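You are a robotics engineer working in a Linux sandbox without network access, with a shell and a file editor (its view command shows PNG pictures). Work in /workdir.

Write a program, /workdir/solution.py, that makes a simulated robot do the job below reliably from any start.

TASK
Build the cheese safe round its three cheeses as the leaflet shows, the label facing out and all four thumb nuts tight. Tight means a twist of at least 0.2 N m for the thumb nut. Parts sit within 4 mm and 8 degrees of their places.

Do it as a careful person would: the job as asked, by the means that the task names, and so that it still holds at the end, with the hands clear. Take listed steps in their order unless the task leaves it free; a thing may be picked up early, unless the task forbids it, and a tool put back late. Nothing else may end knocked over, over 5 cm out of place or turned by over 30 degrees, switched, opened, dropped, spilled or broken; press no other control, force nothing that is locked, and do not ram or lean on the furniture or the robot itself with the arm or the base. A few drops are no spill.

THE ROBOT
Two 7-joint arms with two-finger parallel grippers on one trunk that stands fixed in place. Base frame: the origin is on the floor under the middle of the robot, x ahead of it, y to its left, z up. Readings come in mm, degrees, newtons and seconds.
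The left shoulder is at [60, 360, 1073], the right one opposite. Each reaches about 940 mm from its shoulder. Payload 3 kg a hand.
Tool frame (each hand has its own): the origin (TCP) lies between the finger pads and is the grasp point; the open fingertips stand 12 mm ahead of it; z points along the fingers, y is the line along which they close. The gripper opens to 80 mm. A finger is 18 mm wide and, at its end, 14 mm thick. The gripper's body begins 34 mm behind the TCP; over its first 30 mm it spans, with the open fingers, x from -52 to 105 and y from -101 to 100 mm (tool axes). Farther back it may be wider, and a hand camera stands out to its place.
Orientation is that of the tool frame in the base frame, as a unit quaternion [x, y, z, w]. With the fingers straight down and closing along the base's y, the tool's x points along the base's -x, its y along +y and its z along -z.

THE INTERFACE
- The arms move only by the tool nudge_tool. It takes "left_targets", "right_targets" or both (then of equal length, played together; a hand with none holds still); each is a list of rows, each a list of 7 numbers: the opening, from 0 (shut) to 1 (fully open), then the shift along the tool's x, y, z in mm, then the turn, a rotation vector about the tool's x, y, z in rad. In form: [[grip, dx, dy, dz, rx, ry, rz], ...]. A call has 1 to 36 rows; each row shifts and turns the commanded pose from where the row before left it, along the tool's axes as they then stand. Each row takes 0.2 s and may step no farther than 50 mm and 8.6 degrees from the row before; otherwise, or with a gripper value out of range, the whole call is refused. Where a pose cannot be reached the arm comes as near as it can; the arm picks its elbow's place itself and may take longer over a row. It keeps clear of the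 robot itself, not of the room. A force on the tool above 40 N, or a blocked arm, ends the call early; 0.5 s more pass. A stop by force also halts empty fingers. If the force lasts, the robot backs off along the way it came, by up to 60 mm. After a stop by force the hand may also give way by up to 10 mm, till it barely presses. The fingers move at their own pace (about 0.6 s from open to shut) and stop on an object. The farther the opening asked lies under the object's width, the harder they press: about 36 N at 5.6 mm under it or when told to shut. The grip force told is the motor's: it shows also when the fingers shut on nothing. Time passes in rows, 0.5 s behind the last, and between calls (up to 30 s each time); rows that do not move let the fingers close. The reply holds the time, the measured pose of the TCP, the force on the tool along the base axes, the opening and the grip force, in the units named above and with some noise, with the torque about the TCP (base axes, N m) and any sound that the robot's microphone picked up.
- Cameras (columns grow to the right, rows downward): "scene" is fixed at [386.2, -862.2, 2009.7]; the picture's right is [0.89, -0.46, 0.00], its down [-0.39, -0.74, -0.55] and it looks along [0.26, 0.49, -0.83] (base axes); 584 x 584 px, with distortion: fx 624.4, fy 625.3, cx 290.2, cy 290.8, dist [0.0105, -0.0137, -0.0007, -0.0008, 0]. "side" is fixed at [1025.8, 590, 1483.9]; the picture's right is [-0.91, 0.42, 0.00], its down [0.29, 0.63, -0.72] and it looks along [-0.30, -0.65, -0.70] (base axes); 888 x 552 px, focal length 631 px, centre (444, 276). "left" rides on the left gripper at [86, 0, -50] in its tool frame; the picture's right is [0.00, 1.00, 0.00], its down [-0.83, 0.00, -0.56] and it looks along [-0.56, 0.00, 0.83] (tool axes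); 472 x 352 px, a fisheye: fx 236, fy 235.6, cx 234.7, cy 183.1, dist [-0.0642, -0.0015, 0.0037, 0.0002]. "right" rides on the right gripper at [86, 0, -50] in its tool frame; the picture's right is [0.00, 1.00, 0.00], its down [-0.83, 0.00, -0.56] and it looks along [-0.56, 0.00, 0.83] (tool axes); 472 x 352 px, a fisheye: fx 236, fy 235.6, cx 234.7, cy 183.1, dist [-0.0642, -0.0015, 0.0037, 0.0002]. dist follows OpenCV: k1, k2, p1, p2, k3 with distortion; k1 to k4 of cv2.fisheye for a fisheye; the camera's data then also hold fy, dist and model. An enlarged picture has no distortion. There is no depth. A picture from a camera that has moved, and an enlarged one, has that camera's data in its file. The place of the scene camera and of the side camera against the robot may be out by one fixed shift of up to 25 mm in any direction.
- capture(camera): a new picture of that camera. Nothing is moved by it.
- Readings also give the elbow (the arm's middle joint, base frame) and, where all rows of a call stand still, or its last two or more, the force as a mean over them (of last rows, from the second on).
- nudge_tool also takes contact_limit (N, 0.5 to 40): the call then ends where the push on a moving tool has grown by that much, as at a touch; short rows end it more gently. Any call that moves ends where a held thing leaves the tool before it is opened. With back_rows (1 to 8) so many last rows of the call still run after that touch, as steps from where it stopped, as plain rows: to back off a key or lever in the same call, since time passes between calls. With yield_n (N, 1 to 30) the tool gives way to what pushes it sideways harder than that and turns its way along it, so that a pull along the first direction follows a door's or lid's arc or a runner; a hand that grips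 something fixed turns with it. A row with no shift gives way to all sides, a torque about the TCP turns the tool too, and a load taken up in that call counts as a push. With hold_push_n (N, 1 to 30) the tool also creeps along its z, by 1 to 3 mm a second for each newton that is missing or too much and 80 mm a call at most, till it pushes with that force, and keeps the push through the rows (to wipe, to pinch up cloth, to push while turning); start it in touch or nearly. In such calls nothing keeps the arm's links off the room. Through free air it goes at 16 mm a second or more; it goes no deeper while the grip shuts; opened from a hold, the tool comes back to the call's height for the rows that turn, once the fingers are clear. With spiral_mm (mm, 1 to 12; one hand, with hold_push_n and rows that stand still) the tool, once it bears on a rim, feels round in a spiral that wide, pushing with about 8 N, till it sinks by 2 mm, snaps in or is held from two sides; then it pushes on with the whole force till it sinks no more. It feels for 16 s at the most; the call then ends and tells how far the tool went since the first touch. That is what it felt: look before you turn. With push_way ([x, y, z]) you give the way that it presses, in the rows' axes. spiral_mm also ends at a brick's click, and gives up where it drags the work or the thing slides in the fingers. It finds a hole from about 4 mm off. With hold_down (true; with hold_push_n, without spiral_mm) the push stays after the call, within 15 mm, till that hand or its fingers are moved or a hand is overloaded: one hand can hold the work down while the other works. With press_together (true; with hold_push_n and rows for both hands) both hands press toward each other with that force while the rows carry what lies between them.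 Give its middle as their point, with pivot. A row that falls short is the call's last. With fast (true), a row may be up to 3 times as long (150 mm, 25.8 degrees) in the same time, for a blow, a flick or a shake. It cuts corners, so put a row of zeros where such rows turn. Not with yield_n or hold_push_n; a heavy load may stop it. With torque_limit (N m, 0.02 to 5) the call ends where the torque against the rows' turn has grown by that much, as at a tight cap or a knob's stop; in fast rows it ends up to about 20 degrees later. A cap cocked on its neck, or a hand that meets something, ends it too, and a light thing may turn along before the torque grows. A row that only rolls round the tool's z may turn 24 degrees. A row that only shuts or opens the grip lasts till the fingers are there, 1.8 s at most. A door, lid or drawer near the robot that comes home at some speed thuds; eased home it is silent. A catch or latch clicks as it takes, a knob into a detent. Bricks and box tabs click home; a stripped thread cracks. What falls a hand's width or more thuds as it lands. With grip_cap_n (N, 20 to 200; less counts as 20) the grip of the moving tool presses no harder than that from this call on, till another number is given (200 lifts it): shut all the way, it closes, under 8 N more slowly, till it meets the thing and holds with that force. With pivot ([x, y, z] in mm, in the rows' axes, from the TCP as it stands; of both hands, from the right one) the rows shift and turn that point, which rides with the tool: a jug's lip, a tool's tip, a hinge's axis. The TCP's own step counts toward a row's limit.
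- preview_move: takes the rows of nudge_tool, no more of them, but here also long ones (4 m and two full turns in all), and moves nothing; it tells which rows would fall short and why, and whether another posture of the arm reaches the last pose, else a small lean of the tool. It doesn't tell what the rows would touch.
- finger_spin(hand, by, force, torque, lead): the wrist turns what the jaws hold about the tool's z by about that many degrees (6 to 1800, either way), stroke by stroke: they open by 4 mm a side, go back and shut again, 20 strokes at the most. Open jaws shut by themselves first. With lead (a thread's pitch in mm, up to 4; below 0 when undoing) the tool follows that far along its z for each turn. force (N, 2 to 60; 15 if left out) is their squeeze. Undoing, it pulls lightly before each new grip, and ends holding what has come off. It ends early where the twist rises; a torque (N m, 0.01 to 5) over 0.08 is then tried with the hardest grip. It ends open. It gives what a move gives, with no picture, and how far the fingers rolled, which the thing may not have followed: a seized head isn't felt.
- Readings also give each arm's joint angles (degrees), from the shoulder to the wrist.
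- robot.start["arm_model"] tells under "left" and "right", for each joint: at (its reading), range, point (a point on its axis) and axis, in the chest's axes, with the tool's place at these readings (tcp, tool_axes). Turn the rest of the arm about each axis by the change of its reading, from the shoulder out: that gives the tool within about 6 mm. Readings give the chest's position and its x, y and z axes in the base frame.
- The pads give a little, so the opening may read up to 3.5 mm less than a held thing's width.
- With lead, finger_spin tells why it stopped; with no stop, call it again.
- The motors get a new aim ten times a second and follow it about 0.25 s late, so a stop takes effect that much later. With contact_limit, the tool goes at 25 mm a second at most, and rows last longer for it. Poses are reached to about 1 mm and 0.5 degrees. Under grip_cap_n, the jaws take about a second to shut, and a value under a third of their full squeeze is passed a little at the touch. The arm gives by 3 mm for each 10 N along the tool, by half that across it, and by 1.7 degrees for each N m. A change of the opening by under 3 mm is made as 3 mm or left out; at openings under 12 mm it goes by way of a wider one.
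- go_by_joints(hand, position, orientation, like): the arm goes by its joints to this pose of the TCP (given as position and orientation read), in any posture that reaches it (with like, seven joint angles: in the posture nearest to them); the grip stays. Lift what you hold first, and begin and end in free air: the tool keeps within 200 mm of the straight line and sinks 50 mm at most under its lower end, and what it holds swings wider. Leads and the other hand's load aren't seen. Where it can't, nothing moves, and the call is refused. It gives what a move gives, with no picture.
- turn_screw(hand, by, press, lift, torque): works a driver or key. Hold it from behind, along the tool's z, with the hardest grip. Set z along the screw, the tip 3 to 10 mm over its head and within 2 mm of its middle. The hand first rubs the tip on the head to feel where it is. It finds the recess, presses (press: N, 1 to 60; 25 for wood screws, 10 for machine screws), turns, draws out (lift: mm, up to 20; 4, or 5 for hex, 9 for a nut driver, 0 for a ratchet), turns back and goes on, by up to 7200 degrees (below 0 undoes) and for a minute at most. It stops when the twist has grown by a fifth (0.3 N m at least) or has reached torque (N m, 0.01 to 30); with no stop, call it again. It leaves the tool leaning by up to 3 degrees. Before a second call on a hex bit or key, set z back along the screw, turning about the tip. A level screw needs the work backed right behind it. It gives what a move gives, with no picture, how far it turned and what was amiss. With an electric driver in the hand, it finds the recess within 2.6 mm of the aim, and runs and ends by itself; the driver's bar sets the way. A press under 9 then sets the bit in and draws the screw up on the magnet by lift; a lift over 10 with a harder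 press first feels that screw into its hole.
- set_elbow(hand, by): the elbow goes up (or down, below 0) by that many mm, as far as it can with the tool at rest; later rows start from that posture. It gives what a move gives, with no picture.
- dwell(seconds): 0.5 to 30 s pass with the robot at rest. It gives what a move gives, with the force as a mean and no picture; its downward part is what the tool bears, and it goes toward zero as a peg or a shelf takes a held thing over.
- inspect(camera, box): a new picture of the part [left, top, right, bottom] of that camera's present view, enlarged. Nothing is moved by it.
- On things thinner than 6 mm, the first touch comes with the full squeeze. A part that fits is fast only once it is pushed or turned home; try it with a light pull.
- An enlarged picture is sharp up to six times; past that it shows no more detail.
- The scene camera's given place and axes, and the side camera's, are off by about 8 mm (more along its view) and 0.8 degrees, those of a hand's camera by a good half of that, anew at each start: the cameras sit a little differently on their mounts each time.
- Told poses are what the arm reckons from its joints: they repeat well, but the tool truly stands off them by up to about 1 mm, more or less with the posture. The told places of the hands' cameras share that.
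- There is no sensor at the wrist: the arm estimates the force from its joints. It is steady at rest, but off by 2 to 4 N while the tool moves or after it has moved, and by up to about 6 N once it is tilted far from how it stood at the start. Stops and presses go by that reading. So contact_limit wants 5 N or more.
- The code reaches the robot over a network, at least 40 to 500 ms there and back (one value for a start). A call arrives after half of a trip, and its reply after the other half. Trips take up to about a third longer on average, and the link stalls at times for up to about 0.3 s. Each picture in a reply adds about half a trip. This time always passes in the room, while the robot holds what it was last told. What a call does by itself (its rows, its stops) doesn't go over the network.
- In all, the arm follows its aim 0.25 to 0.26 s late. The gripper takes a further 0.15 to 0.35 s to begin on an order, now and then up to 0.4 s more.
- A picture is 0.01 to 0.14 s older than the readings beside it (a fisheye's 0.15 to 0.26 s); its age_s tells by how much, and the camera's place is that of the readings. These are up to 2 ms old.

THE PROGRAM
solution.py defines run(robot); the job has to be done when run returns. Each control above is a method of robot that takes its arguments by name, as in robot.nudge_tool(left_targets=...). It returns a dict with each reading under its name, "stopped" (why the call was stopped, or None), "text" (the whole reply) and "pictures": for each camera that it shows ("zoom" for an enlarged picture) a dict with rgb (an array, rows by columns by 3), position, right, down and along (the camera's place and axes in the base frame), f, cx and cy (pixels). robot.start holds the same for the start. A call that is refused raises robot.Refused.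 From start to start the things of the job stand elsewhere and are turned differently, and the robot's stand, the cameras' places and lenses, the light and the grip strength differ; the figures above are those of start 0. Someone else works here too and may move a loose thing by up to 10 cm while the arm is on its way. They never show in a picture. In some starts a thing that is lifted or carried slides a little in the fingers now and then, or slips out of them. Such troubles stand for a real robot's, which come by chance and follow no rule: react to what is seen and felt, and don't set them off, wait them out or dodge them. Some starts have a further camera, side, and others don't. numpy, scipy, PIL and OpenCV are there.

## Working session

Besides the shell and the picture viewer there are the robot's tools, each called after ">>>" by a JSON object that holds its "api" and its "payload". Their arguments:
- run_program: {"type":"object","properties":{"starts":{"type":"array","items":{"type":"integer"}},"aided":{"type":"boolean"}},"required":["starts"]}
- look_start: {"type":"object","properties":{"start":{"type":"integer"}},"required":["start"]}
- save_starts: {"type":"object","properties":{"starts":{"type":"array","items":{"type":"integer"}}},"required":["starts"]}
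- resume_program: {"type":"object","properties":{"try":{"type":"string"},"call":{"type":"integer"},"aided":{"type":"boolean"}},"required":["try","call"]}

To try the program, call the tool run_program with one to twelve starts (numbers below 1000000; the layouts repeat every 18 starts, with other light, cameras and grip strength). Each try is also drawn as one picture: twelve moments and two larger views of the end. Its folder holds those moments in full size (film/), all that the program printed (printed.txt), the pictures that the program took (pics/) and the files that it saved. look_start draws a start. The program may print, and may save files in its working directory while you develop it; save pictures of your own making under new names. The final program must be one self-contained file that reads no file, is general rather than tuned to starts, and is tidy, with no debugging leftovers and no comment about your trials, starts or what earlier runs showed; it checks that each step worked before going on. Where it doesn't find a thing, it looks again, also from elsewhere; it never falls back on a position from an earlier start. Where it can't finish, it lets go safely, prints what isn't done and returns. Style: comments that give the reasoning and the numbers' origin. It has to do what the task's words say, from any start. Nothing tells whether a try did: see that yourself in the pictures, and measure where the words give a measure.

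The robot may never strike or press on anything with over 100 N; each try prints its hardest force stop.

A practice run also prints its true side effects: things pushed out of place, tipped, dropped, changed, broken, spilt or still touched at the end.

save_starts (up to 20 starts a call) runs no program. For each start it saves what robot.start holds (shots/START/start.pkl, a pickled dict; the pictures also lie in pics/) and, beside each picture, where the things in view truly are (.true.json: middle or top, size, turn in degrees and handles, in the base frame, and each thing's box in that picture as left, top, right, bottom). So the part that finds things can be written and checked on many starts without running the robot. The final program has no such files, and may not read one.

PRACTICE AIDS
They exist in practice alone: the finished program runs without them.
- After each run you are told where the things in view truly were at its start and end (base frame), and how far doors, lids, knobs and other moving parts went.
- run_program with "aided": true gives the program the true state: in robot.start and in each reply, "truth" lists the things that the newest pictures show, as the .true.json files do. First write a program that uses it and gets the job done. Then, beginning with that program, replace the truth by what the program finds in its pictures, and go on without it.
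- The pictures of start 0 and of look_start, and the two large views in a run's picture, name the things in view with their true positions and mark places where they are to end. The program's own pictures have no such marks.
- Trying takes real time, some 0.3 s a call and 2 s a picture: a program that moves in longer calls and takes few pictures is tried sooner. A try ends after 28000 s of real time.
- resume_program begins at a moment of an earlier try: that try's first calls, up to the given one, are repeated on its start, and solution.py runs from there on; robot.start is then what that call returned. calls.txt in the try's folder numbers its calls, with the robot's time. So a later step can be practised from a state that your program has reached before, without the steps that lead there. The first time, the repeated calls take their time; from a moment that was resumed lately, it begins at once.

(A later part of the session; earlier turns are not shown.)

```bash
cd /workdir; cat dev/arms.py dev/routes.py
```

```text
# ----------------------------------------------------------------------------
# The arms
# ----------------------------------------------------------------------------

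class Mishap(Exception):
    """Something did not go as planned; the step looks again and starts over."""


def tool_pose(x, y, z, yaw, tilt=0.0, lean=0.0):
    """Fingers down with the camera's side heading to `yaw`, then tilted about
    the tool's y and leaned about its x. These six numbers are a 'stance'."""
    return placed(x, y, z, yaw) @ turn("x", 180) @ turn("y", tilt) @ turn("x", lean)


class Arm:
    def __init__(self, name, start):
        self.name, self.side = name, 1 if name == "left" else -1
        self.shoulder = np.array([60.0, 360.0 * self.side, 1073.0])
        # Out of the other arm's way, and 600 mm from the shoulder: at about 520 the upper arm stands upright,
        # where the first and third joints lose their hold on each other.
        self.rest = tool_pose(640, 470, 1020, 180) if name == "left" else tool_pose(630, -540, 1020, 180)
        self.held = self.grip = None
        self.opening = 80.0         # as asked; `width` is as measured
        self.read(start)
        self.camera = Camera(name, start["pictures"][name], self.pose)

    def read(self, reply, rows=None):
        """`aim` is the commanded pose, from which the next rows count. The tool sticks and slips
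        about it by 0.4 mm at random, so after rows that ran through, a reading corrects it only in part."""
        axes = Rotation.from_quat(reply[self.name + "_orientation"]).as_matrix()
        self.pose = frame(reply[self.name + "_position"], axes)
        self.width = reply[self.name + "_gripper_width"]
        self.squeeze = reply[self.name + "_grip_force"]
        self.force = np.array(reply[self.name + "_contact_force"])
        self.moment = np.array(reply[self.name + "_moment"])
        self.joints = reply[self.name + "_joint angles"]
        if rows is None:
            self.aim = self.pose
        else:
            for row in rows:
                self.aim = self.aim @ from_step(np.array(row[1:]))
            self.aim = between(self.aim, self.pose, 0.6 if np.abs(self.force).max() < 4 else 0.0)

    @property
    def span(self):
        """How far apart the fingers are, or are about to be."""
        return self.grip.width if self.held else self.opening

    def pinches(self, grip):
        """Is something of the grip's width between the fingers? The pads give by up to 3.5 mm."""
        return grip.width - 4.5 < self.width < grip.width + 2.5 and self.squeeze > 2

    def easy_yaw(self, place):
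        """The middle of the 310 degrees that the wrist can turn through there."""
        x, y = np.moveaxis(np.asarray(place)[..., :2] - self.shoulder[:2], -1, 0)
        return 180 + np.degrees(np.arctan2(y, x)) - 45 * self.side

    def twist(self, pose):
        return wrap(yaw_of(pose) - self.easy_yaw(pose[:3, 3]))

    def stance(self, pose):
        _, pitch, roll = Rotation.from_matrix(pose[:3, :3]).as_euler("ZYX", degrees=True)
        return np.r_[pose[:3, 3], self.easy_yaw(pose[:3, 3]) + self.twist(pose), -pitch, wrap(roll - 180)]

    def spare_reach(self, places, fingers=-UP):
        """From the arm model: the wrist's middle lies 207 mm behind the TCP and
        88 mm aside, and stays within 719 mm of the shoulder."""
        wrist = places - 207 * fingers - self.shoulder
        return 719 - np.hypot(wrist @ fingers, np.linalg.norm(np.cross(wrist, fingers), axis=-1) - 88)

    def reaches(self, pose, spare=8.0):
        return self.spare_reach(pose[:3, 3], pose[:3, 2]) >= spare and abs(self.twist(pose)) < 145

    def strain(self, pose):
        """The wrist's twist; and fingers that point away from the shoulder come in line with the forearm."""
        outward = (pose[:3, 3] - self.shoulder)[:2]
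        return abs(self.twist(pose)) + 500 * max(pose[:2, 2] @ outward / np.linalg.norm(outward) - 0.2, 0)

    def is_at_ease(self, pose):
        """Neither nearly stretched nor near the upright."""
        return self.reaches(pose, 15) and np.linalg.norm((pose[:3, 3] - self.shoulder)[:2]) > 575

    def within_reach(self, pose, spare=4.0):
        """The pose, drawn level towards the shoulder as far as need be."""
        inward = (self.shoulder - pose[:3, 3]) * (1, 1, 0)
        poses = (frame(share * inward) @ pose for share in np.arange(0, 0.6, 0.004))
        return next((p for p in poses if self.spare_reach(p[:3, 3], p[:3, 2]) >= spare), pose)

    def climb(self, pose, height):
        """Poses from this one up to a height, straight up as far as the arm is long enough."""
        rise = max(height - pose[2, 3], 0)
        return [pose] + [self.within_reach(shift(z=z) @ pose) for z in np.linspace(0, rise, int(rise / 44 + 1.99))[1:]]

    def route(self, poses, step, degrees):
        """Poses from here through the given ones, no more than a step apart."""
        route, stance = [self.aim], self.stance(self.aim)
        for pose in poses:
            way = self.stance(pose) - stance
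            count = int(np.ceil(max(np.linalg.norm(way[:3]) / step, np.linalg.norm(way[3:]) / degrees, 1e-6)))
            route += [tool_pose(*(stance + way * (i + 1) / count)) for i in range(count)]
            stance = stance + way
        return route

    def rows(self, poses, step, degrees=8.0):
        return self.rows_along(self.route(poses, step, degrees))

    def rows_along(self, route):
        return [[self.opening / 80, *map(float, to_step(inverse(a) @ b))] for a, b in zip(route, route[1:])]

    def still(self, count):
        return [[self.opening / 80] + [0.0] * 6] * count

    def roll(self, degrees, step=23.9):
        """Rows that only roll about the fingers, clockwise from above; they may be 24 degrees long."""
        count = max(1, int(np.ceil(abs(degrees) / step)))
        return [[self.opening / 80] + [0.0] * 5 + [float(np.radians(degrees / count))]] * count


class Rig:
    """Moves and pictures; keeps the arms' readings up to date."""

    def __init__(self, robot):
        self.robot = robot
        self.left, self.right = self.arms = Arm("left", robot.start), Arm("right", robot.start)

    def play(self, rows, **options):
        """Play {arm: rows} together. Returns why they were stopped, if they were."""
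        count = max(map(len, rows.values()))
        for first in range(0, count, 36):
            now = {arm: (own + arm.still(count - len(own)))[first:first + 36] for arm, own in rows.items()}
            reply = self.robot.nudge_tool(**{arm.name + "_targets": own for arm, own in now.items()}, **options)
            stopped = reply["stopped"] or next((key for key in reply if "out of reach" in key), None)
            for arm, own in now.items():
                arm.read(reply, None if stopped else own)
            if stopped:
                return stopped
        return None

    def move(self, routes, step=45.0, settle=0):
        """Move {arm: poses} through free air, a load at 150 mm/s at most; `settle` still rows let the arms come to rest."""
        stopped = self.play({arm: arm.rows(poses, min(step, 30) if arm.held else step) + arm.still(settle)
                             for arm, poses in routes.items()})
        if stopped:
            raise Mishap(stopped)
        for arm, poses in routes.items():
            if arm.held and not arm.pinches(arm.grip):
                raise Mishap(f"the {arm.held.kind} has left the fingers")
            distance, angle = gap(arm.pose, poses[-1])
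            if distance > 6 or angle > 3:
                raise Mishap(f"the {arm.name} arm ended {distance:.0f} mm and {angle:.0f} degrees off its aim")

    def can_follow(self, arm, poses):
        route = arm.route(poses, 45, 8)
        route = [route[i] for i in np.linspace(0, len(route) - 1, min(len(route), 36)).astype(int)]
        reply = self.robot.preview_move(**{arm.name + "_targets": arm.rows_along(route)})
        return arm.name + " hand would fall short" not in reply

    def go_by_joints(self, arm, goal, posture):
        try:
            arm.read(self.robot.go_by_joints(hand=arm.name, position=goal[:3, 3].tolist(), like=posture,
                                             orientation=Rotation.from_matrix(goal[:3, :3]).as_quat().tolist()))
        except self.robot.Refused:
            print(f"The {arm.name} arm keeps its posture.")

    def picture(self, arm):
        picture = self.robot.capture(camera=arm.name)["pictures"][arm.name]
        return View(picture, arm.camera, arm.width)

    def enlarged(self, arm, points, margin=6.0):
        """An enlarged picture round these points and `margin` mm more, or None if they are out of view."""
        lens = arm.camera.lens
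        seen = apply(inverse(arm.pose @ arm.camera.mount), points)
        seen = seen[seen[:, 2] > np.cos(np.radians(52)) * np.linalg.norm(seen, axis=1)]
        if not len(seen):
            return None
        pixels = to_pixels(lens, seen)
        border = margin * lens["f"] / np.linalg.norm(seen, axis=1)[:, None]
        low, high = (pixels - border).min(0), (pixels + border).max(0)
        # Six times is the most that shows more detail: a box of 472 / 6 pixels.
        half = np.maximum((high - low) / 2, 39)
        size = np.array([472, 352])
        box = np.r_[np.maximum((low + high) / 2 - half, 0), np.minimum((low + high) / 2 + half, size)]
        if (box[2:] - box[:2]).min() < 20:
            return None
        picture = self.robot.inspect(camera=arm.name, box=[int(b) for b in box])["pictures"]["zoom"]
        return View(picture, arm.camera, arm.width)


# ----------------------------------------------------------------------------
# Routes for sliding and for carrying
# ----------------------------------------------------------------------------

ROOM = ((200, -1100), (1300, 900))      # more than the hands can reach


def hand_and_load(opening, held=None):
    return np.vstack([hand_skin(opening)] + ([apply(held.pose, held.shape.skin)] if held else []))


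def clearance(tool, opening, cloud, held=None):
    """How near the hand, and what it holds, come to the cloud's points (up to 25 mm)."""
    least = nearest_box(apply(inverse(tool), cloud), hand_boxes(opening), 25.0)
    if held:
        least = nearest_box(apply(inverse(tool @ held.pose), cloud), held.shape.bulk, least)
    return least


def table_clearance(tool, opening, held=None):
    return nearest_box(apply(tool, hand_and_load(opening, held)), TABLE_BLOCK, 25.0)


def room_map(things, area):
    """A function that tells how far points are, seen from above, from the things and from the area's border."""
    low, high = np.array(area)
    free = np.pad(np.ones((high - low) // 2, np.uint8), 1)

    def cells(points):
        index = ((points[..., :2] - low) / 2 + 1).astype(int).clip(0, np.array(free.shape) - 1)
        return index[..., 0], index[..., 1]

    free[cells(things)] = 0
    distances = 2 * cv2.distanceTransform(free, cv2.DIST_L2, 5)
    return lambda points: distances[cells(points)]


def ticks_through(place, low, high):
    """Lattice lines 10 mm apart, in x and in y, that cover an area and cross at the place; and its index among them."""
    before = np.maximum(np.ceil((place[:2] - low) / 10), 0).astype(int)
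    return [np.arange(p - 10 * n, max(p, end) + 10, 10) for p, n, end in zip(place, before, high)], tuple(before)


def cheapest_route(where, toll, first, goal_cost):
    """Search a lattice of three dimensions, in which a step costs its length by `where` times
    the toll. Returns `where` along the way from the node `first` to the best goal, or None."""
    number = np.arange(toll.size).reshape(toll.shape)
    nodes, links = np.argwhere(np.isfinite(toll)), []
    for move in lattice((-1, -1, -1), (1, 1, 1), 1)[:13].astype(int):   # the other 13 are their opposites
        inner = nodes[((nodes + move >= 0) & (nodes + move < toll.shape)).all(1)]
        a, b = tuple(inner.T), tuple((inner + move).T)
        cost = np.linalg.norm(where[a] - where[b], axis=1) * (toll[a] + toll[b]) / 2
        links.append(np.column_stack([number[a], number[b], cost])[np.isfinite(cost)])
    links = np.vstack(links)
    graph = coo_matrix((links[:, 2], links[:, :2].T.astype(int)), shape=(toll.size,) * 2)
    cost, before = dijkstra(graph, directed=False, indices=number[first], return_predecessors=True)
    cost += goal_cost.ravel()
    route = [cost.argmin()]
    while before[route[-1]] >= 0:
        route.append(before[route[-1]])
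    return where.reshape(toll.size, -1)[route[::-1]] if np.isfinite(cost.min()) else None


def slide_route(arm, part, grip, cloud, overhang, turns, goal_cost):
    """Slide a flat part with the hand at this grip. Returns its moves, each counted from where it is now, on the
    cheapest way to a good goal; or None. goal_cost takes a function that carries a point of the part to all poses
    of the lattice, and their yaws. It may jut out over the table's front edge. A degree of turn counts as 2 mm."""
    start, tool = placed(*part.middle[:2], TABLE, yaw_of(part.pose)), part.pose @ grip.pose
    (xs, ys), first = ticks_through(part.middle, np.add(TABLE_AREA[0], 40), TABLE_AREA[1])
    x, y, yaws = np.meshgrid(xs, ys, yaw_of(start) + turns, indexing="ij")
    cos, sin = np.cos(np.radians(yaws)), np.sin(np.radians(yaws))

    def carried(point):
        u, v, w = apply(inverse(start) @ part.pose, point)
        return np.stack([x + cos * u - sin * v, y + sin * u + cos * v, np.full(x.shape, TABLE + w)], -1)

    def room_for(points, pose, above, area):
        room = room_map(cloud[cloud[:, 2] > above], area)
        return np.min([room(carried(point)) for point in apply(pose, points)], 0)

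    half, span = np.abs(apply(inverse(start) @ part.pose, part.shape.hull)).max(0)[:2], grip.opening / 2 + 14
    outline = np.vstack([along_edges(rectangle(*half, 0), 12)[0], lattice((*-half, 0), (*half, 0), 300)])
    fingers = lattice((-9, -span, 0), (9, span, 0), 200)
    body = np.vstack([lattice((-35, -104, 0), (35, 104, 0), 35), lattice((70, 0, 0), (110, 0, 0), 20)])
    area = np.subtract(TABLE_AREA, [(overhang, 0), (0, 0)])
    room = np.min([room_for(outline, inverse(part.pose) @ start, 0, area),
                   room_for(fingers, grip.pose, tool[2, 3] - 15, TABLE_AREA),
                   room_for(body, grip.pose, tool[2, 3] + 28, ROOM) - 14], 0)
    places = carried(grip.pose[:3, 3])
    twist = arm.easy_yaw(tool[:3, 3]) + arm.twist(tool) + turns - arm.easy_yaw(places)
    possible = (room > 3) & (arm.spare_reach(places) > 6) & (np.abs(twist) < 145)
    toll = np.where(possible, 1 + 150 / room.clip(3) ** 2, np.inf)
    first += (np.abs(turns).argmin(),)
    toll[first] = 1
    route = cheapest_route(np.stack([x, y, 2 * yaws], -1), toll, first,
                           np.where(room > 8, goal_cost(carried, yaws), np.inf))
    return None if route is None else [placed(*node[:2], TABLE, node[2] / 2) @ inverse(start) for node in route]


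def least_heights(body, xs, ys, stages, cloud):
    """How high the TCP has to be at each place and in each stage of its turn for the body's
    points to pass 4 mm over the table, and 8 mm over or 15 mm beside all that stands on it."""
    low = np.array([xs[0], ys[0]]) - 350
    grid = np.stack(np.meshgrid(np.arange(low[0], xs[-1] + 350, 5), np.arange(low[1], ys[-1] + 350, 5),
                                indexing="ij"), -1)
    skyline = (TABLE + 4) * ((grid > TABLE_BLOCK[0, 0, :2]) & (grid < TABLE_BLOCK[0, 1, :2])).all(-1)
    cells = np.rint((cloud[:, :2] - low) / 5).astype(int).clip(0, np.array(skyline.shape) - 1)
    np.maximum.at(skyline, tuple(cells.T), cloud[:, 2] + 8)
    skyline = cv2.dilate(skyline, cv2.getStructuringElement(cv2.MORPH_ELLIPSE, (7, 7)))
    width = skyline.shape[1]
    nodes = (70 + 2 * np.arange(len(xs)))[:, None, None] * width + (70 + 2 * np.arange(len(ys)))[:, None]
    heights = []
    for angles in stages:
        points = apply(tool_pose(0, 0, 0, *angles), body)
        points = points[np.argsort(points[:, 2])]
        offsets, lowest = np.unique(np.rint(points[:, :2] / 5).astype(int) @ (width, 1), return_index=True)
        heights.append((skyline.ravel()[nodes + offsets] - points[lowest, 2]).max(-1))
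    return np.stack(heights, -1)


def carry_route(arm, goal, cloud):
    """Poses that keep the load low, over bare table and away from its edge, so that a slip does least harm."""
    part, start, end = arm.held, arm.stance(arm.aim), arm.stance(goal)
    stages = np.linspace(start[3:], end[3:], int(np.linalg.norm(end[3:] - start[3:]) / 7.9) + 2)
    (xs, ys), first = ticks_through(start, np.minimum(start, end)[:2] - 120, np.maximum(start, end)[:2] + 120)
    floor = min(start[2], end[2])
    x, y, stage = np.meshgrid(xs, ys, np.arange(len(stages)), indexing="ij")
    z = np.maximum(least_heights(hand_and_load(arm.span, part), xs, ys, stages, cloud), floor)
    places, tools = np.stack([x, y, z], -1), [tool_pose(0, 0, 0, *angles) for angles in stages]
    load = places + [apply(tool @ part.pose, part.shape.middle) for tool in tools]
    spare = np.stack([arm.spare_reach(places[:, :, i], tool[:3, 2]) for i, tool in enumerate(tools)], -1)
    # A falling part can hit what is within its own size. It rolls by 100 mm or so: from 110 to 190 mm
    # inside the edge, it stays both on the table and within reach.
    size = np.linalg.norm(part.shape.high)
    toll = (1 + (z - floor) / 20 + 3 * (1 - room_map(cloud, ROOM)(load) / size).clip(0)
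            + (np.abs(load[..., 0] - TABLE_AREA[0][0] - 150) - 40).clip(0) / 20
            + 30 * ((spare < 8) | (np.abs(stages[:, 0] - arm.easy_yaw(places)) > 150)))
    goal_cost = np.full(toll.shape, np.inf)
    goal_cost[np.abs(xs - end[0]).argmin(), np.abs(ys - end[1]).argmin(), -1] = 0
    route = cheapest_route(np.concatenate([places, 8.0 * stage[..., None]], -1), toll, (*first, 0), goal_cost)
    route[-1, :2] = end[:2]
    # It rises early: dropped right beside an obstacle, a tall part would topple onto it.
    way = np.r_[0, np.linalg.norm(np.diff(route[:, :2], axis=0), axis=1).cumsum()]
    ahead = way - way[:, None]
    route[:, 2] = np.where((ahead > -21) & (ahead < 21 + 0.6 * part.shape.high[2]), route[:, 2], 0).max(1)
    route[[0, -1], 2] = np.maximum(route[[0, -1], 2], (start[2], end[2]))
    return [tool_pose(*node[:3], *stages[round(node[3] / 8)]) for node in [*route[:-1:2], route[-1]]] + [goal]
```

```bash
cd /workdir; cat dev/bench.py
```

```text
# ----------------------------------------------------------------------------
# The bench: what stands where, and moving among it
# ----------------------------------------------------------------------------

class Failure(Exception):
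    """The job cannot go on."""


def freedom(part):
    if part.hand:
        return SUNK if part.kind == "nut" else GRIPPED_ROUND if part.shape.is_round else GRIPPED
    return STANDING_ROUND if part.shape.is_round and not part.has_fallen else STANDING


# Stances (x, y, z, yaw) of the left and right hand for a look round the table.
# They are high above everything, and far enough apart in yaw to tell a shift
# of the camera on its hand from a shift of what it sees.
LOOK_ROUND = [((590, 250, 1080, 180), (610, -260, 1080, 180)),
              ((660, -20, 1020, 180), (740, -330, 1010, 110)),
              ((720, 90, 1010, 90), (680, -480, 1010, 180)),
              ((720, 330, 1010, 110), (760, -330, 1010, 270))]

# Joint angles at the arms' rest, from the arm model. With the elbow upright, fingers that point forwards and down
# come in line with the forearm, where the wrist flips and runs into its ends; these keep them 15 degrees off it.
UPRIGHT = [-15, 12, 0, 113, 0, 55, -15]
ELBOW_RIGHT = [80, 47, -90, 107, 50, 79, -45]
ELBOW_LEFT = [-81, 35, 83, 108, -37, 72, 13]


class Grip:
    """A way to hold a part: the tool's pose in the part's frame, the part's width there, and how far the
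    fingertips go down beside it. The hand looks from `hover` mm back; the open fingers have `margin` to each side."""

    def __init__(self, pose, width, depth, hover=45.0, drawback=0.0, settled=None, shut=0.0, margin=6.5):
        self.pose, self.width, self.depth, self.hover, self.drawback = pose, width, depth, hover, drawback
        self.opening, self.shut = width + 2 * margin, shut
        self.settled = pose if settled is None else settled     # once the pads have lined the part up


class Bench(Rig):
    def __init__(self, robot):
        super().__init__(robot)
        self.parts = []
        self.lost = []          # those of them that have to be searched for

    def all_of(self, *kinds):
        return [part for part in self.parts if part.kind in kinds]

    @property
    def base(self):
        return self.all_of("base")[0]

    def built(self):
        return [part for part in self.parts if part.seat is not None]

    def pose_of(self, part):
        return getattr(self, part.hand).pose @ part.pose if part.hand else part.pose

    def in_room(self, arm=None):
        """The parts that stand free, and the one that this arm holds."""
        return [part for part in self.parts if part.hand in (None, arm and arm.name)]

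    def cloud(self, without=()):
        """Points on all that stands free; the one on the floor is there for an empty table."""
        return np.vstack([np.zeros(3)] + [apply(p.pose, p.shape.skin) for p in self.in_room() if p not in without])

    def follow(self, leader):
        """The base and what is built on it go together: where one of them is tells where all are."""
        pose = self.base.pose if leader.seat is None else leader.pose @ inverse(leader.seat)
        self.base.pose = placed(*pose[:3, 3], yaw_of(pose))
        for part in self.built():
            part.pose = self.base.pose @ part.seat

    def look(self, arm, part, reach=6.0, sigma=None):
        """Enlarge a part and fit its pose. Returns whether it is there; if not, its pose stays as it was."""
        view, before = self.enlarged(arm, apply(part.pose, part.shape.skin), reach + 4), part.pose
        if tilt_of(before) < 1:
            part.pose = placed(*part.place, yaw_of(before))
        if view and fit([view], {part: freedom(part) if sigma is None else sigma}, self.in_room(arm), reach)[part] > 0.45:
            return True
        part.pose = before
        return False

    # -- moving

    def way(self, arm, goal, cloud):
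        """Straight there if that is clear, but a load only for a short way. Else a load
        is kept low, and an empty hand goes up, across and down, no higher than need be."""
        def clear(poses):
            return all(clearance(pose, arm.span, cloud, arm.held) > 12
                       and table_clearance(pose, arm.span, arm.held) > 4 for pose in poses)

        distance, angle = gap(arm.pose, goal)
        short = not arm.held or np.linalg.norm(goal[:2, 3] - arm.pose[:2, 3]) < 60
        if distance < 15 and angle < 10 or short and clear(arm.route([goal], 12, 8)):
            return [goal]
        if arm.held:
            return [arm.within_reach(pose) for pose in arm.route(carry_route(arm, goal, cloud), 29, 8)[1:-1]] + [goal]
        for height in max(arm.aim[2, 3], goal[2, 3]) + np.arange(0, 330, 15):
            up, down = arm.climb(arm.aim, height), arm.climb(goal, height)[::-1]
            if height > 1130 or clear(arm.route([up[-1], down[0]], 12, 8)[len(arm.route([up[-1]], 12, 8)) - 1:]):
                break
        return up[1:] + down

    def travel(self, arm, goal, opening=None, make_room=True):
        """Go there past whatever stands between, while the other arm gets out of the way."""
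        if opening is not None:
            arm.opening = opening
        goals, other = {arm: goal}, self.left if arm is self.right else self.right
        if make_room and not other.held and gap(other.pose, other.rest)[0] > 20:
            goals[other] = other.rest
        cloud = self.cloud()
        self.move({mover: self.checked_way(mover, aim, cloud) for mover, aim in goals.items()}, settle=1)

    def checked_way(self, arm, goal, cloud):
        """With a tilted hand, a way can run the wrist into its ends. Then the arm changes over by its joints,
        so high that its load may sink by 50 mm and still clear the rods."""
        poses = self.way(arm, goal, cloud)
        if max(arm.aim[2, 2], goal[2, 2]) < -np.cos(np.radians(15)) or self.can_follow(arm, poses):
            return poses
        for height in (1110, 1030):
            if self.can_follow(arm, arm.climb(arm.aim, height)):
                self.move({arm: arm.climb(arm.aim, height)})
                self.go_by_joints(arm, arm.climb(goal, 1110)[-1], UPRIGHT)
                break
        return self.way(arm, goal, cloud)

    def feel(self, arm, goal, limit=7.0, step=5.0):
        """Go slowly to the goal and stop at a touch. Returns how far before the goal that came, 0 if none did.
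        The stop comes 0.25 s late, which adds about 4 N for each mm of a step: short steps where a touch is likely."""
        stopped = self.play({arm: arm.rows([goal], step) + arm.still(1)}, contact_limit=limit)
        if stopped and "as much as was asked" not in stopped:
            raise Mishap(stopped)
        return gap(arm.pose, goal)[0] if stopped else 0.0

    def take_posture(self, arm, posture=UPRIGHT, slack=45):
        """Passing near the upright, the upper arm winds up bit by bit, which swings the elbow to one side."""
        has_flipped = arm.joints[5] < 0
        if (abs(arm.joints[2] - posture[2]) > slack or has_flipped) and not arm.held:
            self.travel(arm, arm.rest, make_room=False)
            self.go_by_joints(arm, arm.within_reach(raised(arm.rest, 40)), posture)

    def set_opening(self, arm, opening):
        arm.opening = opening
        self.play({arm: arm.still(1)})

    # -- taking and leaving

    def best_grip(self, arm, part, grips):
        """The grip with most room for the fingers and least turn of the wrist; None if none will do."""
        cloud, best, least = self.cloud([part]), None, np.inf
        for grip in grips:
            tool = part.pose @ grip.pose
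            if grip.drawback < least and arm.reaches(tool) and table_clearance(tool, grip.opening) > 1:
                room = min(clearance(tool @ shift(z=-back), grip.opening, cloud) for back in np.linspace(0, grip.hover, 3))
                cost = grip.drawback + 40 / max(room, 0.1) + abs(arm.twist(tool)) / 90
                if room > 1.5 and cost < least:
                    best, least = grip, cost
        return best

    def approach(self, arm, part, grips):
        """Look at the part from just before it, again if it isn't quite where it was; then
        bring the open fingers round it. Returns the grip, or None if this arm has none."""
        for _ in range(5):
            grip, before = self.best_grip(arm, part, grips), part.pose
            if grip is None:
                return None
            self.travel(arm, part.pose @ grip.pose @ shift(z=-grip.hover), grip.opening)
            # A toppled panel shows only its edge from here; the search has seen it better.
            if not (part.kind in PANELS and part.has_fallen or self.look(arm, part)):
                self.lost.append(part)
                raise Mishap(f"the {part.kind} isn't where it was")
            if gap(before, part.pose)[0] < 8 and self.best_grip(arm, part, [grip]):
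                self.reach_round(arm, part, grip)
                return grip
        raise Mishap(f"the {part.kind} can't be made out from close by")

    def reach_round(self, arm, part, grip):
        goal = part.pose @ grip.pose
        self.move({arm: [goal @ shift(z=-grip.depth - 5)]})
        if self.feel(arm, goal) > 2.5:
            self.move({arm: [goal @ shift(z=-grip.hover)]})
            raise Mishap(f"the fingers met something on their way round the {part.kind}")

    def close_on(self, arm, part, grip):
        """Shut the fingers and check by their opening that the part is between them."""
        self.set_opening(arm, grip.shut)
        if not arm.pinches(grip):
            width = arm.width
            self.set_opening(arm, grip.opening)
            self.move({arm: [arm.pose @ shift(z=-grip.hover)]})
            raise Mishap(f"the fingers stopped at {width:.0f} mm, not on the {part.kind}")
        # The pads line the part up across them; along them it stays where it was.
        off = to_step(inverse(arm.pose) @ part.pose @ grip.pose) * (1, 0, 1, 0, 1, 0)
        part.pose, part.hand = from_step(off) @ inverse(grip.settled), arm.name
        arm.held, arm.grip = part, grip

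    def take(self, arm, part, grips):
        """Returns the grip, or None if this arm has none."""
        if part.home is None:
            part.home = part.pose
        try:
            grip = self.approach(arm, part, grips)
            if grip:
                self.close_on(arm, part, grip)
        except Mishap:
            if part.has_fallen:     # it may lie otherwise than it seemed to
                self.lost.append(part)
            raise
        return grip

    def leave(self, arm):
        """From now on the held part counts as standing where it is."""
        part, arm.held = arm.held, None
        part.pose, part.hand = arm.pose @ part.pose, None

    def let_go(self, arm):
        if arm.held:
            self.leave(arm)
        self.set_opening(arm, arm.grip.opening)
        self.move({arm: [arm.within_reach(arm.aim @ shift(z=-arm.grip.hover))]}, settle=1)

    def lift(self, arm, height):
        self.move({arm: [arm.within_reach(raised(arm.aim, height))]}, step=20)

    def tool_for(self, arm, pose, height=0.0):
        """Where the tool has to be for the held part to be this high over a pose."""
        return raised(pose, height) @ inverse(arm.held.pose)

    def put_down(self, arm, pose):
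        """Set the held part down and see where it has come to rest."""
        part = arm.held
        self.travel(arm, self.tool_for(arm, pose, 20))
        with suppress(Mishap):      # if it can't be made out in the fingers, it goes all the way by feel
            self.check_hold(arm)
            self.move({arm: [self.tool_for(arm, pose, 5)]})
        self.feel(arm, self.tool_for(arm, pose, -0.7), step=2.0)
        self.let_go(arm)
        part.pose = part.home = pose
        if tilt_of(pose) > 1 or part.shape is not SHAPES[part.kind] or not self.look(arm, part):
            self.lost.append(part)
            self.find_lost()

    def view_of_held(self, arm):
        return self.enlarged(arm, apply(self.pose_of(arm.held), arm.held.shape.skin), 16)

    def check_hold(self, arm, sigma=None):
        """See how the part sits in the fingers now. Returns by how many degrees it has swung."""
        part, before = arm.held, arm.held.pose
        if fit_held(self.view_of_held(arm), part, freedom(part) if sigma is None else sigma, self.in_room(arm)) < 0.45:
            part.pose = before
            raise Mishap(f"the {part.kind} doesn't sit in the fingers as it did")
        return gap(before, part.pose)[1]

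    def against_table(self, arm, tool):
        """A pose near this one, and on the way to it, with bare table under the held part and behind
        its foot: wood doesn't show against wood. The lines of sight lean by 27 degrees."""
        room, offsets = room_map(self.cloud(), TABLE_AREA), lattice((-200, -200, 0), (260, 400, 0), 20)
        backdrop, places = apply(tool, lattice((-140, -30, 0), (0, 30, 0), 20)), tool[:3, 3] + offsets
        cost = (1.5 * np.linalg.norm(offsets, axis=1) + 0.5 * np.linalg.norm((places - arm.pose[:3, 3])[:, :2], axis=1)
                + 4 * (110 - room(places)).clip(0))
        return next((frame(offset) @ tool for offset in offsets[np.argsort(cost)]
                     if room(backdrop + offset).min() > 18 and arm.is_at_ease(frame(offset) @ tool)), tool)

    def best_lie(self, arm):
        """How the held part can be set down without the hand touching the table: so nearly upright
        that it settles that way, or else on its side. It turns about the line on which the fingers close."""
        shape, closing = arm.held.shape, np.r_[0, 0, 0, arm.held.pose[1, :3]]
        steady = int(np.degrees(np.arctan2(0.7 * shape.high[1], shape.middle[2])))
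        for lean in sorted([*range(-steady, steady + 1), -90, 90, 180], key=abs):
            lie = shape.resting(from_step(np.radians(lean) * closing))
            tool = self.tool_for(arm, shift(800, 0, TABLE) @ lie)
            if tool[2, 2] < -0.2 and table_clearance(tool, arm.grip.opening) > 1:
                break
        return lie

    def free_spots(self, arm, keep_clear):
        """Poses for the held part, on the table or the slate, that the right arm reaches too; the roomiest first."""
        part, lie, cloud = arm.held, self.best_lie(arm), self.cloud()
        things, slate = np.vstack([cloud, keep_clear]), self.all_of("slate")[0]
        on_table = lattice((600, -300, TABLE), (800, 100, TABLE), 10)
        on_slate = apply(slate.pose, lattice((-90, 0, SLATE_TOP), (90, 0, SLATE_TOP), 10))
        room = np.r_[room_map(things, ROOM)(on_table).clip(0, 90),
                     room_map(things[things[:, 2] > TABLE + SLATE_TOP + 2], ROOM)(on_slate).clip(0, 75) - 25]
        spots = np.vstack([on_table, on_slate])
        merit = np.minimum(room, spots[:, 0] - 570) - np.linalg.norm(spots - self.pose_of(part)[:3, 3], axis=1) / 30
        for spot in spots[np.argsort(-merit)]:
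            if min(each.spare_reach(spot + 15 * UP) for each in (arm, self.right)) > 15:
                poses = [placed(*spot, yaw) @ lie for yaw in range(0, 360, 30)]
                for pose in sorted(poses, key=lambda pose: arm.strain(self.tool_for(arm, pose))):
                    tool = self.tool_for(arm, pose, 9)
                    if arm.reaches(tool, 12) and arm.reaches(tool @ shift(z=-arm.grip.hover)) \
                            and clearance(tool, arm.grip.opening, cloud, part) > 8:
                        yield pose

    def free_spot(self, arm, keep_clear=np.zeros((0, 3))):
        spots = list(islice(self.free_spots(arm, keep_clear), 12))
        if not spots:
            raise Failure(f"there is no room to put the {arm.held.kind} down")
        return next((spot for spot in spots if self.can_follow(arm, [self.tool_for(arm, spot)])), spots[0])

    # -- things that are not where they were

    def lookout(self, arm, pose):
        """A place to look from, as far over this pose as need be; an empty hand opens wide, so that it hides least."""
        if not arm.held:
            arm.opening = 80.0
        cloud = self.cloud()
        for height in range(60 if arm.held else 0, 300, 20):
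            stand = arm.within_reach(raised(pose, height), 20)
            if clearance(stand, arm.span, cloud, arm.held) > 15:
                break
        return stand

    def views_round(self, part, close):
        """Three pictures by the nearer arm: enlarged ones from close by, yet over all loose parts, or wide ones."""
        place = part.middle
        arm = min(self.arms, key=lambda arm: np.linalg.norm(place - arm.shoulder))
        self.take_posture(arm)
        height, views = max(place[2], TABLE + 25) + 130 if close else 1010, []
        for twist in np.array([100, 0, -100]) * (1 if arm.twist(arm.aim) > 0 else -1):
            self.travel(arm, self.lookout(arm, tool_pose(*place[:2], height, arm.easy_yaw(place) + twist) @ shift(50)))
            views.append(self.enlarged(arm, apply(part.pose, part.shape.skin), 25) if close else self.picture(arm))
        return [view for view in views if view]

    def look_from(self, stances):
        cloud = self.cloud()
        self.move({arm: self.way(arm, self.lookout(arm, tool_pose(*stance)), cloud)
                   for arm, stance in zip(self.arms, stances)}, settle=2)
        return [self.picture(arm) for arm in self.arms]

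    def search(self, part):
        """Look round the part's last place, then over the whole table, and check each likely place from close by."""
        gone = [self.base, *self.built()] if part is self.base or part.seat is not None else []
        others = [other for other in self.in_room() if other not in gone + self.lost]
        for attempt in range(4):
            if attempt % 2:
                stances = np.add(LOOK_ROUND, np.array([-4, 20, 0, 10]) * (attempt - 1))
                views, area = [view for pair in stances for view in self.look_from(pair)], TABLE_AREA
            else:
                views, area = self.views_round(part, close=False), (part.middle[:2] - 170, part.middle[:2] + 170)
            best, most = None, 0.5
            for guess in islice(likely_places(part, views, area, others), 3):
                close = self.views_round(guess, close=True)
                found, support = make_out(guess, close, others)
                if support > most:
                    best, most = (found.shape, oriented(found, part.pose, close)), support
                if support > 0.62:      # chance alone gives up to 0.5
                    break
            if best:
                part.shape, part.pose = best
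                return self.follow(part)
        raise Failure(f"the {part.kind} is not to be found")

    def find_lost(self):
        while self.lost:
            self.search(self.lost[0])
            self.lost = [part for part in self.lost if part is not self.lost[0]]

    def withdraw(self, arm):
        """Rise gently until the hand and its load are clear of everything."""
        def room(pose):
            return min(clearance(pose, arm.span, cloud, arm.held), table_clearance(pose, arm.span, arm.held) + 5)

        cloud = self.cloud(self.lost)
        height = next((height for height in range(0, 200, 5) if room(raised(arm.aim, height)) >= 12), 200)
        for _ in range(3):
            if height >= 3:
                height = self.feel(arm, arm.within_reach(raised(arm.aim, height)), limit=12.0)

    def get_clear(self):
        """After a mishap: open the empty hands, note what has left the fingers, and rise off the work."""
        self.play({arm: arm.still(2) for arm in self.arms})
        for arm in self.arms:
            if arm.held and not arm.pinches(arm.grip):
                self.lost.append(arm.held)
                self.let_go(arm)
            elif not arm.held and arm.squeeze > 2:
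                self.let_go(arm)
            self.withdraw(arm)

    def stand_down(self):
        """Put back whatever is still held, by feel, and take the hands away."""
        with suppress(Mishap, self.robot.Refused):
            self.get_clear()
        for arm in self.arms:
            with suppress(Mishap, Failure, self.robot.Refused):
                if arm.held:
                    spot = arm.held.home
                    tool = self.tool_for(arm, spot)
                    if not arm.reaches(tool) or table_clearance(tool, arm.grip.opening) < 1:
                        spot = self.free_spot(arm)
                    self.travel(arm, self.tool_for(arm, spot, 35), make_room=False)
                    self.feel(arm, self.tool_for(arm, spot, -10), step=2.0)
                    self.let_go(arm)
                self.travel(arm, arm.rest, make_room=False)
```

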